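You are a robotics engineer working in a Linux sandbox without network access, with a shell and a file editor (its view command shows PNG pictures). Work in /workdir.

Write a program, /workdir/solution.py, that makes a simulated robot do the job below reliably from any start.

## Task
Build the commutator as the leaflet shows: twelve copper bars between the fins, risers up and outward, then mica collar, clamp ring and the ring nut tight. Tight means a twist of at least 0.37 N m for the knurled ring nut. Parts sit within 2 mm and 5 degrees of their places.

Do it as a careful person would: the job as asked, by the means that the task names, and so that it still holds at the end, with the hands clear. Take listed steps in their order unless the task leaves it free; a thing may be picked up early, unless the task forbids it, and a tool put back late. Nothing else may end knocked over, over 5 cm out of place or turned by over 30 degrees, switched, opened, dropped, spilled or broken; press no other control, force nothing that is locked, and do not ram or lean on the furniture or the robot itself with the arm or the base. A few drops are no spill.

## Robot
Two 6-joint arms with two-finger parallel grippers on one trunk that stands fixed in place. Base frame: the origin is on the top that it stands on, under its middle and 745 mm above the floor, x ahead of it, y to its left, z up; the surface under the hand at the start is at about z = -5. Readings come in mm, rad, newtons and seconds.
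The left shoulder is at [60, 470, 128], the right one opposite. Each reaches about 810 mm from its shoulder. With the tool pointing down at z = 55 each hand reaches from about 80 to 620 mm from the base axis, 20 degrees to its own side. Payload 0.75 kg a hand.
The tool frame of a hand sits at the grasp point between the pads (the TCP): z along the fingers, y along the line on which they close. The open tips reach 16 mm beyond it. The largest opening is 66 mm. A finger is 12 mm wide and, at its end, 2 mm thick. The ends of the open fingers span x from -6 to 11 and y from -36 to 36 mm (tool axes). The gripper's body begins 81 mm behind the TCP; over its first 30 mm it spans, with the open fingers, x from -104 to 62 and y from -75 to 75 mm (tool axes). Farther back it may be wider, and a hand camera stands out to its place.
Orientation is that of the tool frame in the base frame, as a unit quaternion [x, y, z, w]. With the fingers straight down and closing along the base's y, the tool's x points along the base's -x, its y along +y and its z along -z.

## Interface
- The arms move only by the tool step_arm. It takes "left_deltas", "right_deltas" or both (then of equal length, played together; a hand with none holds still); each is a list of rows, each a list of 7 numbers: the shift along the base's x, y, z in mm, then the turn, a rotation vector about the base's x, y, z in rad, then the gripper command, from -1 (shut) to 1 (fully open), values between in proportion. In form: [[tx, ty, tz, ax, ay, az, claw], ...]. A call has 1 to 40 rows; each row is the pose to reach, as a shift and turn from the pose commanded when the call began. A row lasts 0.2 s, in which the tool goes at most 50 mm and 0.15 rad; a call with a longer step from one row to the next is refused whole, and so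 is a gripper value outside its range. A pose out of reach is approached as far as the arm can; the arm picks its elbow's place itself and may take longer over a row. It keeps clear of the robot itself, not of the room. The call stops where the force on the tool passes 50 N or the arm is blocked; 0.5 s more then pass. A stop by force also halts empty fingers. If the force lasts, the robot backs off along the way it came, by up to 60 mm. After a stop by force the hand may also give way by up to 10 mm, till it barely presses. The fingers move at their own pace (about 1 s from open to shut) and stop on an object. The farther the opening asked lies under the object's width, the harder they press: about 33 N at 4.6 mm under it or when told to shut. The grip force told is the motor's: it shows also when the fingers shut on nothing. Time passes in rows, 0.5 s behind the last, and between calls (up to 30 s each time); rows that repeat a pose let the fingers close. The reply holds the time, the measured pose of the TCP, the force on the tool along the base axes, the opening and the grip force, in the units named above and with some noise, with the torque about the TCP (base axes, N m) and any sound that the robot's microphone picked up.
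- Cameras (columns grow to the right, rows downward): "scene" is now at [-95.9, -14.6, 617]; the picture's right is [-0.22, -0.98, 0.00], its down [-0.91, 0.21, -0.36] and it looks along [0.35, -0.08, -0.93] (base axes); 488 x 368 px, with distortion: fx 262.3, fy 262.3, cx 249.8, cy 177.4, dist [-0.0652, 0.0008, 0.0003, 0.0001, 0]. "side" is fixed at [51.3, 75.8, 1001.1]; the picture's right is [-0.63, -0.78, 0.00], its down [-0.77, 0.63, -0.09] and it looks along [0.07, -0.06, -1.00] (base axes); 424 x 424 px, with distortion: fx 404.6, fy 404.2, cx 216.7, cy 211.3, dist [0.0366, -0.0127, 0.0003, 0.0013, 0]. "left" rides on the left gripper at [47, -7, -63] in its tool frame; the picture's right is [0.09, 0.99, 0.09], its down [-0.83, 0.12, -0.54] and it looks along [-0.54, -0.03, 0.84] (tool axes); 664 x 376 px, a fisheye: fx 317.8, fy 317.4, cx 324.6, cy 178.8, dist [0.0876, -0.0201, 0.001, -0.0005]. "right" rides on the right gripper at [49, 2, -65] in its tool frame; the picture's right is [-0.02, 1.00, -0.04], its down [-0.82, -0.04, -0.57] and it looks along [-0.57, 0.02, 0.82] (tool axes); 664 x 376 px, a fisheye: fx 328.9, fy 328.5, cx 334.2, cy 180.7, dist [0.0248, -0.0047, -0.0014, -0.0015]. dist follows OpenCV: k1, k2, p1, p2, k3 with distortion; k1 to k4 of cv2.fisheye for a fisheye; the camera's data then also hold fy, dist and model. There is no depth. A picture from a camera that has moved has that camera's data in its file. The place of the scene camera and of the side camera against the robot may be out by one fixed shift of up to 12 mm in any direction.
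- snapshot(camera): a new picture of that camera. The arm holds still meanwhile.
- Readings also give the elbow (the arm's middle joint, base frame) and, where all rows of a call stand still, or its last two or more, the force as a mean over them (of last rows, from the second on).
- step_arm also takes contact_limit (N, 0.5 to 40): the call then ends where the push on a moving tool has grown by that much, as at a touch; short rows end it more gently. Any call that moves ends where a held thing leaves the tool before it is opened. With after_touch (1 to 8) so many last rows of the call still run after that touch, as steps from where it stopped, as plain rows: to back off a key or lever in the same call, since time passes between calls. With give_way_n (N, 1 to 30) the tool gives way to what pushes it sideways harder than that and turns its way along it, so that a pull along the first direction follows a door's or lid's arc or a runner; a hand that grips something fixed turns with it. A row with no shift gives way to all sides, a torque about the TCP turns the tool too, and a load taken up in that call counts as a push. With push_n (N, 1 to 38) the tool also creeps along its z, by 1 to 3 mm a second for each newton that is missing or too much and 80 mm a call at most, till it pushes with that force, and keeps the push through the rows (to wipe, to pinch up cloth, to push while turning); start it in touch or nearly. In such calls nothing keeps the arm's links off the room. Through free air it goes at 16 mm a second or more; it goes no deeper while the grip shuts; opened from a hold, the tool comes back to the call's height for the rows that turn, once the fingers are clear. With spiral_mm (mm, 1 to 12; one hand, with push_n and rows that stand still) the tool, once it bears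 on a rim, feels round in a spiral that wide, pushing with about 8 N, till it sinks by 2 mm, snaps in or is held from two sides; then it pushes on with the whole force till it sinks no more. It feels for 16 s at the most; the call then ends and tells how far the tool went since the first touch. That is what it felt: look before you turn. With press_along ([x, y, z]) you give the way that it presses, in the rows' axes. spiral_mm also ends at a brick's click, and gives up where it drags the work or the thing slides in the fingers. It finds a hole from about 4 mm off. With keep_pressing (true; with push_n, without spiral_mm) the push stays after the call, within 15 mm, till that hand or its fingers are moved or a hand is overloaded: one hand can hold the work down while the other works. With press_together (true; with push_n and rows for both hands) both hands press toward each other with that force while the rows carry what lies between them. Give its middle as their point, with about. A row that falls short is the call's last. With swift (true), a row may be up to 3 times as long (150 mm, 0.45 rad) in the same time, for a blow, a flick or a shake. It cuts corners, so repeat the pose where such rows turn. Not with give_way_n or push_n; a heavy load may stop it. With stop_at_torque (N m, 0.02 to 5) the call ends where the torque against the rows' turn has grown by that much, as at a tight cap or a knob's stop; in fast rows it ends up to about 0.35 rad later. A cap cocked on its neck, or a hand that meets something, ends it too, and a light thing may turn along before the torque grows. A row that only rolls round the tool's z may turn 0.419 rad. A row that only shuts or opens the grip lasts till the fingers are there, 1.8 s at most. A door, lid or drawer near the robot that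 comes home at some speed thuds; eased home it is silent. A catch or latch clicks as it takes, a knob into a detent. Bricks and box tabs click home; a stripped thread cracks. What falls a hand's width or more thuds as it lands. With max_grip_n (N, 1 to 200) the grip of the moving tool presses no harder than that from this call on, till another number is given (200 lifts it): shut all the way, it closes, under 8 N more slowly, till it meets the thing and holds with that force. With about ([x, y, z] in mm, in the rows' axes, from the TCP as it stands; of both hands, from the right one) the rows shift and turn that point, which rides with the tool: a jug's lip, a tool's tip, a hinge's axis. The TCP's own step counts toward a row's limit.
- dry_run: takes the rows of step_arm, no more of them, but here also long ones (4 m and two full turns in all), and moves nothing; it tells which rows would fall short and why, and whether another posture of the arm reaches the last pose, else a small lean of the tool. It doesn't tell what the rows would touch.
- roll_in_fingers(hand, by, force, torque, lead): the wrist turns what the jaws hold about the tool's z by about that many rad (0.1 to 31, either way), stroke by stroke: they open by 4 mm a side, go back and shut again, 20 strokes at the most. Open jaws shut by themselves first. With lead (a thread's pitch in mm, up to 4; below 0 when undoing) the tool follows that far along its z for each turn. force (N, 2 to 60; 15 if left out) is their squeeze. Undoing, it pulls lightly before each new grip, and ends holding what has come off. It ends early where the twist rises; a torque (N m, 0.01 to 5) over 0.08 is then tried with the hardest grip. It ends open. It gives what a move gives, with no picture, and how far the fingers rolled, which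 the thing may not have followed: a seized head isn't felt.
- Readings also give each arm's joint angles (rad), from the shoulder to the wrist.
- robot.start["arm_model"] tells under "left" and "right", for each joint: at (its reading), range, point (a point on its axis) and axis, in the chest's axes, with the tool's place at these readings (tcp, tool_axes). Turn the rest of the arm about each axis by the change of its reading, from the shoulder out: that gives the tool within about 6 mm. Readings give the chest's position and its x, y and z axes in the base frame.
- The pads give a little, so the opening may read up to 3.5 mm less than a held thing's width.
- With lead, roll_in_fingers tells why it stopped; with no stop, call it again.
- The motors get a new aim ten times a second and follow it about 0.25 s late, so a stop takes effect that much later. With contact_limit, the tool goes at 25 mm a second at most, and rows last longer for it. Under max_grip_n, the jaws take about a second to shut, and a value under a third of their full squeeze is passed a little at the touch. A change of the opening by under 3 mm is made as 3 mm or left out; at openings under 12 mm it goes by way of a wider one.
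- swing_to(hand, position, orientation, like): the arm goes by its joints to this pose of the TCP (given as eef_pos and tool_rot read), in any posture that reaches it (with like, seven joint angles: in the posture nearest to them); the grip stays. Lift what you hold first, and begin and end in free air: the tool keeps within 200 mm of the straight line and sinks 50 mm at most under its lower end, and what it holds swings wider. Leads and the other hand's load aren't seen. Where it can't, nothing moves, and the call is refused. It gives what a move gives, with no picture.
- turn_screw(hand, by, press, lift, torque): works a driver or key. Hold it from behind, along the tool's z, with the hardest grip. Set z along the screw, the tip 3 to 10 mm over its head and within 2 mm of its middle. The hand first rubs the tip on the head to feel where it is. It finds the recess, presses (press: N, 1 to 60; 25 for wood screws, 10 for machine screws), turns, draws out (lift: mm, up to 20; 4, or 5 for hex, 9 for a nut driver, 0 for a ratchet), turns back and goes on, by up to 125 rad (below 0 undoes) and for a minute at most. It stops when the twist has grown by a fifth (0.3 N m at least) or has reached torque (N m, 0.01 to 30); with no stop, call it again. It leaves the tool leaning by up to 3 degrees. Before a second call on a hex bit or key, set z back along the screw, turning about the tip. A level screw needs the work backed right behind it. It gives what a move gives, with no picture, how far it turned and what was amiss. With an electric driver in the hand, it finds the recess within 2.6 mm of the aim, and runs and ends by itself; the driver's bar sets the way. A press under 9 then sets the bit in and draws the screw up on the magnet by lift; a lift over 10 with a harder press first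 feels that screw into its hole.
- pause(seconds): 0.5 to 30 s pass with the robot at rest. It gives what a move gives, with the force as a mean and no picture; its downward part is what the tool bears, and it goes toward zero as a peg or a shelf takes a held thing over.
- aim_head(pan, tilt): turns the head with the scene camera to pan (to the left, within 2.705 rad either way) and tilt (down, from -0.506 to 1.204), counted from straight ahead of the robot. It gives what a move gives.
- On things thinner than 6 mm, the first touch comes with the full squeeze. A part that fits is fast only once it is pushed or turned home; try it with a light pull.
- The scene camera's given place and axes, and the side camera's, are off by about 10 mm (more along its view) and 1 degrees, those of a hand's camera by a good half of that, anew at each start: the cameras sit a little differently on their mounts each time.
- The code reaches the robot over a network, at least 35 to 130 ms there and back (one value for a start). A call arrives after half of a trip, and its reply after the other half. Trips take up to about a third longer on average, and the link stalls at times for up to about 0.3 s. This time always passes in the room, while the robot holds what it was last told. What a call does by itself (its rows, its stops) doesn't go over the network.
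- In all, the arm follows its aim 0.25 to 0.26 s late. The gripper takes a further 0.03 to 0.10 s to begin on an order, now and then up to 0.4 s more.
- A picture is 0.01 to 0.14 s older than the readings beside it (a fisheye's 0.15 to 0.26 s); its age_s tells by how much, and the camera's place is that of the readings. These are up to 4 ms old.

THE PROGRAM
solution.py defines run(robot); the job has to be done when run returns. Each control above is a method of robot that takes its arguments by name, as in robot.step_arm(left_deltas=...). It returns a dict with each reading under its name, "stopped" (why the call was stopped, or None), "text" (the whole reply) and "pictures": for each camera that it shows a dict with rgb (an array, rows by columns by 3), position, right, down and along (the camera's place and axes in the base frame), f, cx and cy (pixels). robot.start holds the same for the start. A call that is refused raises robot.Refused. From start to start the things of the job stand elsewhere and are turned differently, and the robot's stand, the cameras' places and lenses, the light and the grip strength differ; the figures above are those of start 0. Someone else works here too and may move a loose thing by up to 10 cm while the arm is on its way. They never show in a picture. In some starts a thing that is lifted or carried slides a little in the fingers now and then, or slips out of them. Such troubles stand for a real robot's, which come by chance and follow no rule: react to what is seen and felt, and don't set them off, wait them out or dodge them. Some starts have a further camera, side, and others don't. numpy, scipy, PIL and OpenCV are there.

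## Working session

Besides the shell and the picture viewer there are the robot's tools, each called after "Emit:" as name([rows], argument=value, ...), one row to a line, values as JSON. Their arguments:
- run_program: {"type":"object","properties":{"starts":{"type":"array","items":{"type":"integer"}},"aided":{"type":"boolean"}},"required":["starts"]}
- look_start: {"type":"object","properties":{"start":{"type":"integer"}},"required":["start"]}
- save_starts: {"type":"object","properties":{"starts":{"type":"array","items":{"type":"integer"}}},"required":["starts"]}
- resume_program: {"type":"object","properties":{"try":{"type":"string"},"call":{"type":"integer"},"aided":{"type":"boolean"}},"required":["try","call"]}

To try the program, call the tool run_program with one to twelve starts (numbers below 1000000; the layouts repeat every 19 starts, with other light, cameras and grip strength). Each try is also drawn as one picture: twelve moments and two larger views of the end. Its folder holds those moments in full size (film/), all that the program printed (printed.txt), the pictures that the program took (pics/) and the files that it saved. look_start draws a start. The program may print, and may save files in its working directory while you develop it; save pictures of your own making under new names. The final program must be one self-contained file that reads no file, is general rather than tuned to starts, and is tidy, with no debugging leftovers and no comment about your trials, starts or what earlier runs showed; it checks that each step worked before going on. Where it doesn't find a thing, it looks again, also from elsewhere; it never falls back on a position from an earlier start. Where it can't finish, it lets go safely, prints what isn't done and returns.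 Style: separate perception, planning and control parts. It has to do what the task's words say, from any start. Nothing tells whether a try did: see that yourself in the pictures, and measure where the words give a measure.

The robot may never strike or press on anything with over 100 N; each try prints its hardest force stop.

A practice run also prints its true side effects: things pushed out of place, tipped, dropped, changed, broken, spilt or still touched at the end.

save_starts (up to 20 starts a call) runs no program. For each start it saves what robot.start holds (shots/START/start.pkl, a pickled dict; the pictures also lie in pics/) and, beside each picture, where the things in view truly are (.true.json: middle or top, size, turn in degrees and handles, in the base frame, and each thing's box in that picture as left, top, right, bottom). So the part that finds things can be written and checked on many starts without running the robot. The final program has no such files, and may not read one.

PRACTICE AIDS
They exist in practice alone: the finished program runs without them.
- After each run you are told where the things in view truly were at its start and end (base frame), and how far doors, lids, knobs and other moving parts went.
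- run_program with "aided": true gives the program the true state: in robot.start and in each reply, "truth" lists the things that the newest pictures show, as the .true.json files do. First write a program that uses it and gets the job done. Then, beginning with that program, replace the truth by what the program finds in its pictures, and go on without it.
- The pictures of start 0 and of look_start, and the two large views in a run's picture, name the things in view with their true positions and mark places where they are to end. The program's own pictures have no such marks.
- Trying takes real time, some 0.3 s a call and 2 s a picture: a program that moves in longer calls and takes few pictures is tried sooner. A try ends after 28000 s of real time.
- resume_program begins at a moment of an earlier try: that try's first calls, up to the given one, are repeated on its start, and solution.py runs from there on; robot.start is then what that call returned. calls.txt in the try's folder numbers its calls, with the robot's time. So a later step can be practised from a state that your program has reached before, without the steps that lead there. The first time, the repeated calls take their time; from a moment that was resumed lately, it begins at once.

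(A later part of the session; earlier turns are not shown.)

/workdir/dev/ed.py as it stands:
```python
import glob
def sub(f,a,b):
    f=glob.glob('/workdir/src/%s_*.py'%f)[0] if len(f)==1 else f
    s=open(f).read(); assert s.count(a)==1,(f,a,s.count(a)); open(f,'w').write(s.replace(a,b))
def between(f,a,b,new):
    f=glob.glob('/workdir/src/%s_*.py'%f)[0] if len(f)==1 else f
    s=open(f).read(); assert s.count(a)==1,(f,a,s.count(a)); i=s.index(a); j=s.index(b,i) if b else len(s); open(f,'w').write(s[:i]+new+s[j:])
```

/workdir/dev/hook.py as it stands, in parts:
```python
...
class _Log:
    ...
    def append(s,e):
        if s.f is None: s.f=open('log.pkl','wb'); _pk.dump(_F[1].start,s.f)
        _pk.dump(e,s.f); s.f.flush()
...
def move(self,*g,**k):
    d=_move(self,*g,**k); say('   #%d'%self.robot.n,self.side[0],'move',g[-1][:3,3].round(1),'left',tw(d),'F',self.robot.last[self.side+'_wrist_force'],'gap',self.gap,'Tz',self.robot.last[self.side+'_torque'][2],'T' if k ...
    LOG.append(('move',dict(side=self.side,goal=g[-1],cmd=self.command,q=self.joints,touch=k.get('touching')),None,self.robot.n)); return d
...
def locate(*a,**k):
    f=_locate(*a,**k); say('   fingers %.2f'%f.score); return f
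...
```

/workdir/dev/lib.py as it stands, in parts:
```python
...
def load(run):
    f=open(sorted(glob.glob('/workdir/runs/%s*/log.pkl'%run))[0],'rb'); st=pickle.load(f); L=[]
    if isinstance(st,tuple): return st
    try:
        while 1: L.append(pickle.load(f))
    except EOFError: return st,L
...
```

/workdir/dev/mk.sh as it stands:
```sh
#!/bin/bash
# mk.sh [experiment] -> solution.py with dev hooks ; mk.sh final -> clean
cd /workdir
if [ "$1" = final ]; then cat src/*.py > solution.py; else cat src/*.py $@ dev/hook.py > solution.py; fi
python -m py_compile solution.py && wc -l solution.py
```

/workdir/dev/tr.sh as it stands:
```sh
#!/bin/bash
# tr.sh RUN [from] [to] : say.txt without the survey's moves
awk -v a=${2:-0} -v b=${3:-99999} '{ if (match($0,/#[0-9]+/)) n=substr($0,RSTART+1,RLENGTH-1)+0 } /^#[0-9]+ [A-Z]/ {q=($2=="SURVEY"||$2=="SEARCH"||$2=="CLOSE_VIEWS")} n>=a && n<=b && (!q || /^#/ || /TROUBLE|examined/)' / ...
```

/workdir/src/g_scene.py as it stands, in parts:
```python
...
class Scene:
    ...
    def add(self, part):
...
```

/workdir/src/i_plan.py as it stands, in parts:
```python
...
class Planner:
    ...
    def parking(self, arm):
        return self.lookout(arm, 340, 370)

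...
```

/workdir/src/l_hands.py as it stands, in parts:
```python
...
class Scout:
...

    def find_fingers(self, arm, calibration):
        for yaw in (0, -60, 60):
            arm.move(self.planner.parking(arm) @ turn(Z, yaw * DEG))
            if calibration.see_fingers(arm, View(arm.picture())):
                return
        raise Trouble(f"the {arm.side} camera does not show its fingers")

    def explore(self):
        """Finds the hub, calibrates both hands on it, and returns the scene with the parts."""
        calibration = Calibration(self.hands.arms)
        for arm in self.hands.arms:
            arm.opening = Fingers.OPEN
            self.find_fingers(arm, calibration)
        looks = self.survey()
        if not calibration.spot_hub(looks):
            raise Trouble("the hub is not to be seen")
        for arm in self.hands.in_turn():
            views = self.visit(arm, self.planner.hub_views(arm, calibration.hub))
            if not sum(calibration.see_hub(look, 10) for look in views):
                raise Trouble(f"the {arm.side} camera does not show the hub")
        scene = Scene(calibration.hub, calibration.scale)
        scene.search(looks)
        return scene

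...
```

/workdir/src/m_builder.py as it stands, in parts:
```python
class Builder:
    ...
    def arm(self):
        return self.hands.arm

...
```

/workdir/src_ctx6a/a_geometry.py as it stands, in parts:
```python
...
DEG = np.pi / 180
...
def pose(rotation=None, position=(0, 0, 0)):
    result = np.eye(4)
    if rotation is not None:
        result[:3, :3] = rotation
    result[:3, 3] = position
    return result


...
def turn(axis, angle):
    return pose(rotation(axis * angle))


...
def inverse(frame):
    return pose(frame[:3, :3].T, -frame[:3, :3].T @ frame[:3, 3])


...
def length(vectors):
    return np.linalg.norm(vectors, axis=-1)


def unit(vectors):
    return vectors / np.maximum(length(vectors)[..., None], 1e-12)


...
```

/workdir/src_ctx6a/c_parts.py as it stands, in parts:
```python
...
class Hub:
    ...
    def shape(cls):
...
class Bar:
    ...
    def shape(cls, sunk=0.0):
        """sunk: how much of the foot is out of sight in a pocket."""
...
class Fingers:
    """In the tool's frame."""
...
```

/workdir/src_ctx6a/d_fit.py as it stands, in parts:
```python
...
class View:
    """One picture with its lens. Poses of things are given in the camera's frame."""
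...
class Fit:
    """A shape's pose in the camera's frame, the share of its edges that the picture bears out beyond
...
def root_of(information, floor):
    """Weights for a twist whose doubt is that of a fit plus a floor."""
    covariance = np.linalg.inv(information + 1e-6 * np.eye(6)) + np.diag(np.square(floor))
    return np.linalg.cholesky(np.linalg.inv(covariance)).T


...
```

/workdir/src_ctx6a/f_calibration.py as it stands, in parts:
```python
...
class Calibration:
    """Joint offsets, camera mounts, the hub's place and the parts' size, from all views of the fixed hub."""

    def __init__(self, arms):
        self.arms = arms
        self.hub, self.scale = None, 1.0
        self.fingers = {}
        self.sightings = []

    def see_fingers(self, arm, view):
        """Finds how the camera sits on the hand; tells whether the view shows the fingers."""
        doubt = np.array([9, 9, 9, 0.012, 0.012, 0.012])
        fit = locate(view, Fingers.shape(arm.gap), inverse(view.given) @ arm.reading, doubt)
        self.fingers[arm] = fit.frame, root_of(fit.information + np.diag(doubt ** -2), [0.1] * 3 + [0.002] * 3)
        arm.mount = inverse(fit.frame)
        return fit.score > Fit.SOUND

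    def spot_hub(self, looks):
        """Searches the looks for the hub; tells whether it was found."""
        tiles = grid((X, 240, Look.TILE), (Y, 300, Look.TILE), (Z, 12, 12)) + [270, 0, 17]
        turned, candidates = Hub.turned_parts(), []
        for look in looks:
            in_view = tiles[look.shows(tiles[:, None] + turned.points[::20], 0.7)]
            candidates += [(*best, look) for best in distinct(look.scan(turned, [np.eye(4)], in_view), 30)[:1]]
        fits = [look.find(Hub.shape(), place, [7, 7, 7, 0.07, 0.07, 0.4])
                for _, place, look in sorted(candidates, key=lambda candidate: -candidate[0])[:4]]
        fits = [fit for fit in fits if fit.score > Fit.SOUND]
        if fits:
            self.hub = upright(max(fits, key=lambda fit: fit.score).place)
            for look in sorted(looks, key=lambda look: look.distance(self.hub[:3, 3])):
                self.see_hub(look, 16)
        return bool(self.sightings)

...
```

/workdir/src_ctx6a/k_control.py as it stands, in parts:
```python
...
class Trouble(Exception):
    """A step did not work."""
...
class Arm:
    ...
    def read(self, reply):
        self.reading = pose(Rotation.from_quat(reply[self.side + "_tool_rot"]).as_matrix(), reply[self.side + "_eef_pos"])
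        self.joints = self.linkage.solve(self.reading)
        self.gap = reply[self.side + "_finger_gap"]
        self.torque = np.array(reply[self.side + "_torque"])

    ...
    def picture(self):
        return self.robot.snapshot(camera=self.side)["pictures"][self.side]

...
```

```bash
cd /workdir && cp -r src src_ctx7a && python - <<'E'
exec(open('dev/ed.py').read())
between('f','    def see_fingers(self, arm, view):','    def spot_hub','''    def see_fingers(self, arm, views):
        """Finds how the camera sits on the hand, from the first view that shows the fingers plainly or else the best."""
        doubt, best = np.array([16, 16, 16, 0.012, 0.012, 0.012]), Fit(None)
        for view in views:
            expected = inverse(view.given) @ arm.reading
            for _ in range(2):
                fit = locate(view, Fingers.shape(arm.gap), expected, doubt, keep=8)
                best = max(best, fit, key=lambda candidate: candidate.score)
                expected = pose(expected[:3, :3], fit.frame[:3, 3])
            if best.score > self.PLAIN:
                break
        if best.score > Fit.SURE:
            self.fingers[arm] = best.frame, root_of(best.information + np.diag(doubt ** -2), [0.1] * 3 + [0.002] * 3)
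            arm.mount = inverse(best.frame)
        return best.score > Fit.SURE

''')
sub('f','''from all views of the fixed hub."""
''','''from all views of the fixed hub."""

    PLAIN = 0.6
''')
between('l','    def find_fingers(self, arm, calibration):','    def explore','''    def finger_views(self, arm):
        """Yields views of the open fingers before different backgrounds."""
        arm.opening = Fingers.OPEN
        for yaw in (0, -60, 60):
            arm.move(self.planner.parking(arm) @ turn(Z, yaw * DEG))
            yield View(arm.picture())

''')
sub('l','''            arm.opening = Fingers.OPEN
            self.find_fingers(arm, calibration)
''','''            if not calibration.see_fingers(arm, self.finger_views(arm)):
                raise Trouble(f"the {arm.side} camera does not show its fingers")
''')
E
cat > tmp/fg3.py <<'E'
exec(open('/workdir/dev/lib.py').read())
R=pickle.load(open('tmp/fingers.pkl','rb'))
rng=np.random.default_rng(0)
seen=set(); bad=[]; low=[]; errs=[]
class A: pass
for name,s,rs in R:
    key=(name.split('_')[1],s)
    if key in seen: continue
    seen.add(key)
    r=rs[0]; v=View(r['pic']); reading=pose(Rotation.from_quat(r['rot']).as_matrix(),r['pos'])
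    exp=inverse(v.given)@reading
    true=locate(v,Fingers.shape(r['gap']),exp,np.array([9,9,9,.012,.012,.012])).frame
    r=rs[1]; v=View(r['pic'])
    ray=unit(true[:3,3])
    for t in range(3):
        e=exp.copy(); lat=rng.normal(size=3); lat-=ray*(lat@ray)
        if t: e[:3,3]=true[:3,3]+ray*rng.choice([-1,1])*rng.uniform(15,32)+unit(lat)*rng.uniform(0,20)
        a=A(); a.gap=r['gap']; a.reading=v.given@e; c=Calibration([a])
        ok=c.see_fingers(a,[v])
        err=length(inverse(a.mount)[:3,3]-true[:3,3]) if ok else 99
        errs.append(err)
        if err>1.2: bad.append((name,s[0],t,round(err,1)))
print(len(errs),bad,np.percentile(errs,[50,90,99]))
E
timeout 560 python tmp/fg3.py
```

```text
246 [('016_start11', 'r', 1, np.float64(48.4))] [0.075 0.16  0.282]
```

```bash
cd /workdir && dev/tr.sh 027_start105 525 556; cat src/i_plan.py
```

```text
#532 SEARCH 
#532 SUSPECTS copper bar 
 [[240.0, -405.0, 17.0], [258.0, -432.0, 4.0], [536.0, -231.0, 64.0], [502.0, -215.0, 84.0], [475.0, -324.0, 60.0]]
#532 CLOSE_VIEWS 
 examined [240. -405. 17.] 1
#532 CLOSE_VIEWS 
 examined [258. -432. 4.] 2
#539 SUSPECTS copper bar 
 [[248.0, -413.0, 15.0], [252.0, -402.0, 46.0], [239.0, -377.0, 81.0], [284.0, -392.0, 80.0]]
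#539 IDENTIFY copper bar 
 tumble 0.58 [224.5 -406.7 4.1 47.3 -32.3 -124.6] lean 91
#539 CHOOSE copper bar 
 plan right 8.4 [224.5 -406.7 4.1 47.3 -32.3 -124.6] lean 91 tilt 105 slant 28 width 16.3 31 roll 0.47 RESCUE
#539 TAKE 
 #541 step_arm ["right hand out of reach, approached as far as the arm can: row 16 (row 16: the arm would meet the robot's body; short by 4.0 mm and 0.017 rad)"]
TROUBLE a pose is out of reach
#541 FREE
#541 RELEASE 
 #543 grip [44.] gap 44.1 pad [233.1 -420.5 49.]
 #544 r move [221.2 -428.4 79.] left [2. 2.1 3.2 0.2 -0.5 0.] F [-0.3, 3.4, -4.6] gap 44.1 
#544 CHOOSE copper bar 
 plan right 10.67 [224.5 -406.7 4.1 47.3 -32.3 -124.6] lean 91 tilt 105 slant 28 width 16.3 31 roll -2.57 RESCUE
#544 TAKE 
 #545 step_arm ["right hand out of reach, approached as far as the arm can: row 21 (row 21: the arm would meet the robot's body; short by 0.0 mm and 0.052 rad)"]
TROUBLE a pose is out of reach
#545 FREE
#545 RELEASE 
 #547 grip [44.] gap 44.1 pad [223.8 -424.8 54.7]
 #548 r move [211.4 -428.3 85.2] left [1.8 0.3 3.1 0.4 0. -0.7] F [-3.9, -2.1, -3.0] gap 44.1 
#548 CHOOSE copper bar 
 plan right 11.96 [224.5 -406.7 4.1 47.3 -32.3 -124.6] lean 91 tilt 90 slant 9 width 50.6 66 roll 2.17 RESCUE
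#548 TAKE 
 #551 r move [241.4 -427.6 50.] left [0.7 -0.8 -0.2 -0.2 0.5 -0.1] F [0.5, 1.3, 4.7] gap 36.1 
 #552 find 386 score 0.65 sight 149 [224.7 -406.7 5.2 47.3 -32.3 -124.7] vs exp [-0.6 -0.9 0.2 -0.3 0. 0.9]
 #553 r move [243.1 -425.3 32.1] left [-0.2 0.3 0.7 0.2 -0.1 0.2] F [0.6, 2.8, 3.9] gap 66.1 
 #554 find 386 score 0.65 sight 187 [224.7 -406.7 5.4 47.2 -32.5 -124.8] vs exp [-0. -0.2 0. 0.3 0.1 0.]
 #555 r move [244.4 -423. 16.7] left [-0.5 -0.1 1.3 0.3 0. 0.] F [1.4, 0.2, 3.9] gap 66.1 T
 #556 grip [0] gap 49.4 pad [247.2 -417.4 5.2]
# ======================================================================================
# Planning: grips, and which arm takes what where
# ======================================================================================


def width(kind, scale):
    """Across the usual grip. A bar is held between its step and its riser's end."""
    return scale * (Bar.RISER - Bar.STEP if kind is Bar else 2 * kind.NECK)


def pinch(x, z, facing, tilt):
    """The tool in a part's frame, with the pads at (x, 0, z). At a facing of 0 degrees they close along y."""
    return shift(x, 0, z) @ turn(Z, facing * DEG) @ turn(Y, tilt * DEG) @ DOWN @ shift(*-Fingers.PAD)


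def grips(kind, scale, tilt):
    """The grips in which a part can be fitted."""
    if kind is Bar:
        clear_of_step = scale * Bar.HEIGHT - 4.5 + 5 * abs(np.sin(tilt * DEG))
        return [pinch(scale * (Bar.STEP + Bar.RISER) / 2, clear_of_step, facing, tilt) for facing in (-90, 90)]
    return [pinch(0, scale * kind.HEIGHT - (4 if kind is Nut else 8), 0, tilt)]


def holds(kind, scale):
    """(width, grip) for all the ways to pick up a part that has fallen over."""
    found = [(width(kind, scale), grip) for tilt in range(-45, 46, 15) for grip in grips(kind, scale, tilt)]
    if kind is not Bar:
        wall, middle = scale * (kind.RADIUS - kind.BORE), scale * (kind.RADIUS + kind.BORE) / 2
        return found + [(wall, pinch(middle, 4, facing, tilt)) for facing in (-90, 90) for tilt in (160, 180, 200)]
    across, deep, long = 2 * scale * Bar.HALF_WIDTH, 1 - scale * Bar.INNER, scale * Bar.HEIGHT
    found += [(long, shift(-3, 0, long / 2) @ turn(X, np.pi / 2) @ pinch(0, 0, 0, tilt)) for tilt in range(0, 360, 15)]
    for facing, side, tilt in itertools.product((0, 180), (-1, 1), (20, 45, 65, 85, 105, 130, 160)):
        found += [(across, pinch(-2, z, facing, side * tilt)) for z in (12, 22, long - 7)]
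        if tilt > 80:
            found += [(deep, pinch(1 - deep / 2, z, facing + 90, side * tilt) @ shift(z=-2)) for z in (12, 22)]
    return found


def spins(kind):
    """The turns that make no difference to this kind of part."""
    return [turn(Z, angle) for angle in np.arange(1 if kind is Bar else 16) * np.pi / 8]


def slant(tool):
    """How far the tool is from pointing down."""
    return lean(tool @ DOWN)


class Plan:
    """The arm takes the part, turned by spin, with the grip, and brings it to the seat if there is one.

    A part that is held from above can be stood upright; one that is held from below can be handed over.
    """

    def __init__(self, arm, part, spin, grip, wide, spare=16.0):
        self.arm, self.part, self.spin, self.grip = arm, part, spin, grip
        self.width, self.opening = wide, min(wide + spare, Fingers.OPEN)
        self.seat, self.cost = None, 0.0
        self.pinched = apply(grip, Fingers.PAD)
        high = self.pinched[2] > part.kind.middle()[2]
        self.from_above, self.from_below = high and slant(grip) < 55 * DEG, not high and slant(grip) > 95 * DEG

    @property
    def pick(self):
        return self.part.place @ self.spin @ self.grip

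    def close_at(self, tool):
        """Notes the grip that comes of closing the fingers at this pose, which centres the part between them."""
        grip = inverse(self.part.place @ self.spin) @ tool
        self.grip = grip @ shift(y=apply(inverse(grip), self.pinched)[1])


def cheapest(plans):
    return min(plans, key=lambda plan: plan.cost)


class Planner:
    EASY, DETOUR, AWKWARD, IMPOSSIBLE = 4.0, 11.0, 15.0, 1e4
    MAST, MAST_BERTH, BASE = 30.0, 180.0, 100.0
    FAR_SIDE, OUTER_SIDE = 440.0, 525.0
    ELBOW_ROOM = 40.0
    TOURS = (((350, 370, 90, 15), (290, 220, 45, 0), (290, 280, -90, 0), (260, 190, -90, 15), (290, 160, -45, 0),
              (290, 70, 90, 0), (230, 160, 90, 15), (110, 190, 135, 15), (110, 160, 220, 0)),
             ((260, 310, 90, 15), (230, 250, 90, 15), (110, 160, 180, 0), (170, 250, 45, 15), (140, 130, -45, 15),
              (290, 70, -45, 0), (350, 100, -90, 15), (290, 280, -45, 0), (320, 220, 0, 0)))

    def __init__(self, arms, head):
        self.arms, self.mast = arms, unit(np.array(head))
        self.tried = np.zeros((0, 4, 4))

    def nearest(self, point):
        return min(self.arms, key=lambda arm: length(point - arm.linkage.shoulder))

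    def between_bases(self, points):
        return all(length(points[:, :2] - arm.linkage.shoulder[:2]).min() > self.BASE
                   and (points[:, 1] * arm.outward).max() < self.OUTER_SIDE for arm in self.arms)

    def strain(self, arm, tool, opening, scene=None, without=None, rise=70.0):
        """How awkward a pose is, with a rise from there: near the arm's limits, or close to the things round it.

        The room is only known to be free over the robot's own stand, so the elbow keeps within that.
        """
        joints, raised = arm.joints_for(tool), shift(z=rise) @ tool
        slack = min(arm.linkage.slack(tool), arm.linkage.slack(raised))
        spare = np.minimum(joints - arm.linkage.limits[:, 0], arm.linkage.limits[:, 1] - joints).min()
        if slack < 6 or spare < 0.15:
            return self.IMPOSSIBLE
        hand = apply(tool, Fingers.bulk(opening))
        ground, gaps = scene.clearances(hand, without) if scene else (np.inf, np.zeros(0))
        if ground < -4 or gaps.min(initial=0) < 0:
            return self.IMPOSSIBLE
        from_mast = length(np.cross(hand, self.mast)).min() - self.MAST
        elbow_room = self.ELBOW_ROOM - arm.linkage.overhang(arm.joints_for(raised))
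        margins = np.r_[slack / 30, spare / 0.4, from_mast / 25, elbow_room / 30, ground / 6, gaps / 6]
        return (5 * (np.minimum(margins - 1, 0) ** 2).sum() + (max(hand[:, 0].max() - self.FAR_SIDE, 0) / 100) ** 2
                + 0.02 * joints[5] ** 2)

    # ------------------------------------------------------------------------------ where to look from

    @staticmethod
    def lookout(arm, x, y, yaw=90, tilt=0):
        """A high pose on the arm's own side; at a yaw of 90 degrees its camera looks toward the other side."""
        return shift(x, y * arm.outward, 200) @ turn(Z, -arm.outward * yaw * DEG) @ DOWN @ turn(Y, tilt * DEG)

    def parking(self, arm):
        return self.lookout(arm, 340, 370)

    def survey(self, arm, count):
        """Poses from which the hand's camera sees the arm's half of the table; others each second time."""
        return [self.lookout(arm, *stop) for stop in self.TOURS[count % 2]]

    @staticmethod
    def facing(arm, point):
        """A level frame at the point whose x leads away from the arm's shoulder."""
        way = point - arm.linkage.shoulder
        return shift(*point) @ turn(Z, np.arctan2(way[1], way[0]))

    def hub_views(self, arm, hub):
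        over = self.facing(arm, hub[:3, 3] + 120 * Z) @ turn(Y, -18 * DEG)
        return [over @ turn(X, side * DEG) @ turn(Z, roll * DEG) @ shift(-15) @ DOWN
                for roll, side in ((0, 0), (-100, 15), (100, -15))]

    def close_views(self, arm, point, scene):
        """Up to four poses from which the hand's camera sees a point from different sides."""
        aim, options = apply(arm.mount, [0, -30, 200]), []
        for tilt, height, roll in itertools.product((0, 20, 40), (0, 30), range(-135, 136, 15)):
            view = self.facing(arm, point + height * Z) @ turn(Y, -tilt * DEG) @ turn(Z, roll * DEG) @ DOWN @ shift(*-aim)
            hand = apply(view, Fingers.bulk(Fingers.OPEN))
            if (hand[:, 0].max() < self.FAR_SIDE + 30 and self.between_bases(hand)
                    and self.strain(arm, view, Fingers.OPEN, scene, rise=0) < self.EASY):
                options.append((-tilt - height / 3, view))
        return sorted((view for _, view in distinct(options, 100, arm.mount[:3, 3])[:4]),
                      key=lambda view: arm.joints_for(view)[5])

    # ------------------------------------------------------------------------------ what to do next

    def priced(self, plan, scene, extra):
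        """A pick that has been tried before, and is still called for, costs more."""
        repeats = np.all(np.abs(self.tried - plan.pick) < [0.15, 0.15, 0.15, 6], axis=(1, 2)).sum()
        plan.cost = extra + 6 * repeats + self.strain(plan.arm, plan.pick, plan.opening, scene, plan.part)
        return plan

    def note(self, plan):
        self.tried = np.concatenate([self.tried, [plan.pick]])

    def choose(self, scene, kind, busy):
        """The next plan for a kind of part. One that has fallen goes first, unless the others are in its way."""
        rescues = [self.rescue(scene, part) for part in scene.parts(kind) if part.fallen]
        standing = [part for part in scene.parts(kind) if not part.fallen]
        if rescues and (cheapest(rescues).cost < self.AWKWARD or not standing):
            return cheapest(rescues)
        best = min(self.pairing(scene, kind, standing),
                   key=lambda plan: (scene.in_rack(plan.part), plan.cost + 20 * (plan.arm is not busy)))
        if best.cost < self.AWKWARD:
            return best
        rescue = self.rescue(scene, best.part)
        return best if best.cost < rescue.cost + self.DETOUR else rescue

    def pairing(self, scene, kind, parts):
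        """A plan for each of the parts, such that all of them together are as easy as can be."""
        seats, wide, options = scene.seats(kind), width(kind, scene.scale), {}
        ways = [((tilt / 25) ** 2, grip) for tilt in (0, -15, 15, -30, 30) for grip in grips(kind, scene.scale, tilt)]
        for arm, (cost, grip) in itertools.product(self.arms, ways):
            picks = [cheapest(self.priced(Plan(arm, part, spin, grip, wide), scene, cost) for spin in spins(kind))
                     for part in parts]
            puts = [min(((self.strain(arm, seat @ spin @ grip, picks[0].opening), seat @ spin) for spin in spins(kind)),
                        key=lambda put: put[0]) for seat in seats]
            for (i, pick), (j, (strain, seat)) in itertools.product(enumerate(picks), enumerate(puts)):
                plan, start = copy.copy(pick), pick.part.middle
                plan.seat = seat
                plan.cost += strain + (length(seat[:3, 3] - start) + length(start - arm.linkage.shoulder)) / 100
                options[i, j] = cheapest([plan, options.get((i, j), plan)])
        costs = [[options[i, j].cost for j in range(len(seats))] for i in range(len(parts))]
        return [options[pair] for pair in zip(*linear_sum_assignment(costs))]

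    def rescue(self, scene, part):
        """The easiest way to pick up a part that has fallen over, if only to lay it down in a better place."""
        plans = []
        for arm, (wide, grip), spin, spare in itertools.product(self.arms, holds(part.kind, scene.scale),
                                                                spins(part.kind), (15, 8)):
            plan = Plan(arm, part, spin, grip, wide, spare)
            plan.cost = self.IMPOSSIBLE
            if slant(plan.pick) < 55 * DEG:
                far = length(part.middle - arm.linkage.shoulder)
                self.priced(plan, scene, (slant(plan.pick) / (22 * DEG)) ** 2 + (15 - spare) / 4 + far / 400)
            if plan.cost < self.IMPOSSIBLE and not plan.from_above:
                plan.cost += self.handover(scene, plan).cost if plan.from_below else self.DETOUR
            plans.append(plan)
        return cheapest(plans)

    def handover(self, scene, plan):
        """The other arm's plan to take over the part in the air, where both hands lean toward each other alike."""
        kind, taker = plan.part.kind, next(arm for arm in self.arms if arm is not plan.arm)
        options = []
        for grip in grips(kind, scene.scale, 0):
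            across = unit(plan.grip[:3, 2] - grip[:3, 2])
            down = grip[:3, 2] if kind is Bar else -grip[:3, 0]
            attitude = Rotation.align_vectors([taker.outward * Y, -Z], [across, down], [100, 1])[0].as_matrix()
            part = Part(kind, pose(attitude, [280, 0, scene.table + 250]) @ shift(*-kind.middle()))
            options.append(self.priced(Plan(taker, part, np.eye(4), grip, width(kind, scene.scale)), None,
                                       self.strain(plan.arm, part.place @ plan.grip, plan.opening)))
        return cheapest(options)

    def clearing(self, scene, plan):
        """Where to set a held part down: on free table near the hub, and upright if its grip allows it."""
        attitude = np.eye(4) if plan.from_above else pose((plan.part.place @ plan.spin)[:3, :3])
        resting = shift(z=-apply(attitude, scene.shapes[plan.part.kind].points)[:, 2].min()) @ attitude
        spots, obstacles = grid((X, 140, 20), (Y, 360, 20)) + [300, 0, scene.table], scene.obstacles()
        room = (length(spots[:, None, :2] - obstacles[:, :2]) - obstacles[:, 2]).min(1)
        costs = (np.minimum(room - 55, 0) / 6) ** 2 + length(spots - scene.hub[:3, 3]) / 100
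        for arm in (plan.arm, self.nearest(scene.hub[:3, 3])):
            costs += [(min(arm.linkage.slack(shift(*spot + 130 * Z) @ DOWN) - 35, 0) / 5) ** 2 for spot in spots]
        options = [(costs[k], shift(*spots[k]) @ turn(Z, yaw * DEG) @ resting)
                   for k in costs.argsort()[:20] for yaw in range(0, 360, 30)]
        return min(options, key=lambda option: option[0] + self.strain(plan.arm, option[1] @ plan.grip, plan.opening, scene))[1]

    def route(self, start, goal, obstacles, hang, radius):
        """Waypoints up, across and down. hang and radius: the room that the hand's load needs under the tool."""
        ends = np.array([start[:2, 3], goal[:2, 3]])
        wide = ends * np.maximum(self.MAST_BERTH / length(ends), 1)[:, None]
        corners = [ends[0], *wide, ends[1]]
        track = np.vstack([np.linspace(a, b, 30) for a, b in zip(corners, corners[1:])])
        aside = (length(track[:, None] - obstacles[:, :2]) - obstacles[:, 2]).min(0)
        tilt = max(slant(start), slant(goal))
        droop = Fingers.BODY_RADIUS * np.sin(tilt) - Fingers.BODY_BACK * np.cos(tilt)
        clear = max(obstacles[aside < radius, 3].max(initial=0) + hang,
                    obstacles[aside < 1.5 * Fingers.BODY_RADIUS, 3].max(initial=0) + droop + 10)
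        points = [pose(frame[:3, :3], [*corner, max(clear, frame[2, 3])])
                  for frame, corner in zip((start, start, goal, goal), corners)]
        points = [start, *points, goal]
        return [b for a, b in zip(points, points[1:]) if length(difference(a, b)) > 0.01] or [goal]
```

```bash
cd /workdir && grep -n "TROUBLE" runs/027_start108/say.txt; n=$(grep -n "TROUBLE" runs/027_start108/say.txt | head -1 | cut -d: -f1); sed -n "$((n-28)),$((n+25))p" runs/027_start108/say.txt | sed -e 's/  */ /g' | cut -c1-260
```

```text
553:TROUBLE stopped in row 18 (right hand): the force on the tool passed its limit at 50 N (the readings are from after the stop); the commanded pose is now the measured one
 #442 r move [215.7 -9.1 95.5] left [-0.1 0.2 0. -0. 0.1 -0.1] F [2.5, 1.5, 3.1] gap 58.1 Tz 0.1 
 #443 grip [0] gap 43.3 pad [217.7 -7.6 83.9]
 #445 roll 93.6 q5 -55.4 tq 0.12 gap 43.3 F [-3.3, -8.0, -7.2] pad [217.9 -6.3 83.7]
 #446 roll 93.6 q5 37.3 tq 0.1 gap 43.3 F [0.2, -0.8, -3.5] pad [219. -6.7 83.8]
 #447 roll 93.6 q5 130.5 tq 0.17 gap 43.3 F [2.0, 5.7, 1.6] pad [218.8 -7.8 83.2]
 #448 grip [56.] gap 56.2 pad [218.3 -7.5 83.3]
#448 OVER_NUT 
 #451 r move [215.6 -8.6 111.5] left [-1. 0.4 3.6 0.2 -0.1 0.3] F [-0.4, -3.4, -1.0] gap 56.2 Tz -0.11 
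 #452 find 288 score 0.45 sight 123 [217.9 -7.1 72.9 -1.2 -0.9 119.5] vs exp [ 0.1 0.3 -1.2 -1.5 -0.2 -0. ]
 #453 r move [215.3 -8.6 94.2] left [-0.1 0.9 -1.9 -0. 0.2 -0.1] F [0.7, 0.7, 3.3] gap 56.2 Tz -0.08 
 #454 r move [215.3 -8.6 94.2] left [ 0. -0.5 0.7 -0.1 0. 0.1] F [-1.2, -6.2, -0.4] gap 56.2 Tz 0.12 
 #455 grip [0] gap 43.3 pad [218.5 -7. 82.6]
 #457 roll 54.1 q5 -84.8 tq 0.18 gap 43.3 F [-2.2, -6.1, -6.3] pad [218.5 -7. 82.5]
 #458 roll 54.1 q5 -31.2 tq 0.17 gap 43.3 F [0.3, -1.3, -4.2] pad [218.6 -6.9 82.3]
 #459 roll 54.1 q5 22.8 tq 0.14 gap 43.3 F [1.6, -1.2, -2.9] pad [218.3 -7. 82.1]
 #460 roll 54.1 q5 76.5 tq 0.15 gap 43.3 F [3.4, 6.5, 3.2] pad [218.2 -7. 82. ]
 #461 roll 54.1 q5 130.6 tq 0.17 gap 43.3 F [2.7, 7.5, 2.6] pad [218.3 -7. 81.4]
 #462 grip [56.] gap 56.2 pad [219. -5.5 79.8]
#462 OVER_NUT 
 #465 r move [215.4 -8.1 110.2] left [-0.8 0.9 1.7 0.3 -0.3 0.1] F [-2.5, -7.2, -2.9] gap 56.2 Tz -0.05 
 #466 find 288 score 0.54 sight 126 [217.8 -7. 71.8 -1.6 -1.2 119.5] vs exp [ 0.3 0.3 -1. -1.9 -0.3 0. ]
 #467 r move [215. -8. 93.2] left [ 0.2 0.2 0.1 0.2 -0.1 -0.2] F [1.2, 2.9, 2.5] gap 56.2 Tz 0.08 
 #468 grip [0] gap 42.2 pad [217.7 -7.1 81.7]
 #470 roll 52.1 q5 -76.6 tq 0.18 gap 42.2 F [0.2, -3.7, -5.3] pad [217.8 -6.8 81.6]
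 #471 roll 52.1 q5 -24.9 tq 0.19 gap 42.2 F [1.6, 2.1, -4.6] pad [218.4 -6.4 81.6]
 #472 roll 52.1 q5 26.4 tq 0.18 gap 42.2 F [1.8, 4.0, -3.9] pad [219.1 -6.4 81.4]
 #473 roll 52.1 q5 78.7 tq 0.15 gap 42.2 F [2.5, 5.0, 2.1] pad [219.2 -7.2 80.9]
 #474 step_arm ['stops so far: 1, the hardest at 50 N', 'stopped in row 18 (right hand): the force on the tool passed its limit at 50 N (the readings are from after the stop); the commanded pose is now the measured one']
TROUBLE stopped in row 18 (right hand): the force on the tool passed its limit at 50 N (the readings are from after the stop); the commanded pose is now the measured one
 #474 roll 52.1 q5 121.3 tq -0.24 gap 42.2 F [1.2, 2.2, 0.3] pad [219.1 -8.2 80.7]
#474 WRING
 #475 step_arm ['stops so far: 1, the hardest at 50 N']
 #475 roll 1.0 q5 121.3 tq 0.16 gap 42.2 F [0.9, 1.4, 1.1] pad [219.1 -8.2 80.7]
 #476 step_arm ['stops so far: 1, the hardest at 50 N']
 #476 roll 1.0 q5 121.7 tq 0.54 gap 42.2 F [1.8, 1.9, 1.2] pad [219.1 -8.2 80.7]
 #477 step_arm ['stops so far: 1, the hardest at 50 N']
 #477 roll 1.0 q5 122.7 tq 0.61 gap 42.2 F [2.4, 3.9, 2.4] pad [219.1 -8.1 80.7]
 #478 step_arm ['stops so far: 1, the hardest at 50 N']
 #478 roll 1.0 q5 123.6 tq 0.66 gap 42.2 F [1.4, 0.9, 0.0] pad [219. -8. 80.7]
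 #479 step_arm ['stops so far: 1, the hardest at 50 N']
 #479 roll 1.0 q5 124.5 tq 0.72 gap 42.2 F [1.0, 0.8, 1.6] pad [218.9 -8. 80.7]
 #480 step_arm ['stops so far: 1, the hardest at 50 N']
 #480 roll 1.0 q5 125.5 tq 0.74 gap 42.2 F [1.8, 1.7, 0.4] pad [218.9 -7.9 80.7]
 #481 step_arm ['stops so far: 1, the hardest at 50 N']
 #481 roll 1.0 q5 126.2 tq 0.78 gap 42.2 F [1.6, 1.1, 0.0] pad [218.8 -7.8 80.7]
 twist 0.575 [0.2 0.1 0.12 0.15 0.18 0.16 0.15 0.19 0.18 0.12 0.12 0.1 0.17 0.18 0.17 0.14 0.15 0.17 0.18 0.19 0.18 0.15]
 #482 step_arm ['stops so far: 1, the hardest at 50 N']
 #482 grip [55.] gap 55.1 pad [218.7 -7. 80.8]
#482 OVER_NUT 
 #483 step_arm ['stops so far: 1, the hardest at 50 N']
 #483 r move [219.9 -9.6 109.2] left [-1.1 0.5 2.2 0.2 -0. -0.1] F [1.7, 1.3, -3.4] gap 58.1 Tz -0.12 
 #484 find 288 score 0.49 sight 122 [218.5 -7.5 71.1 1.7 -1.6 119.5] vs exp [-0.5 -0. -0.7 0.7 -2.2 0. ]
#484 LEAVE
#484 FREE
```

```bash
cd /workdir && rm -rf runs/016_* runs/023_* && dev/mk.sh
```

```text
2040 solution.py
```

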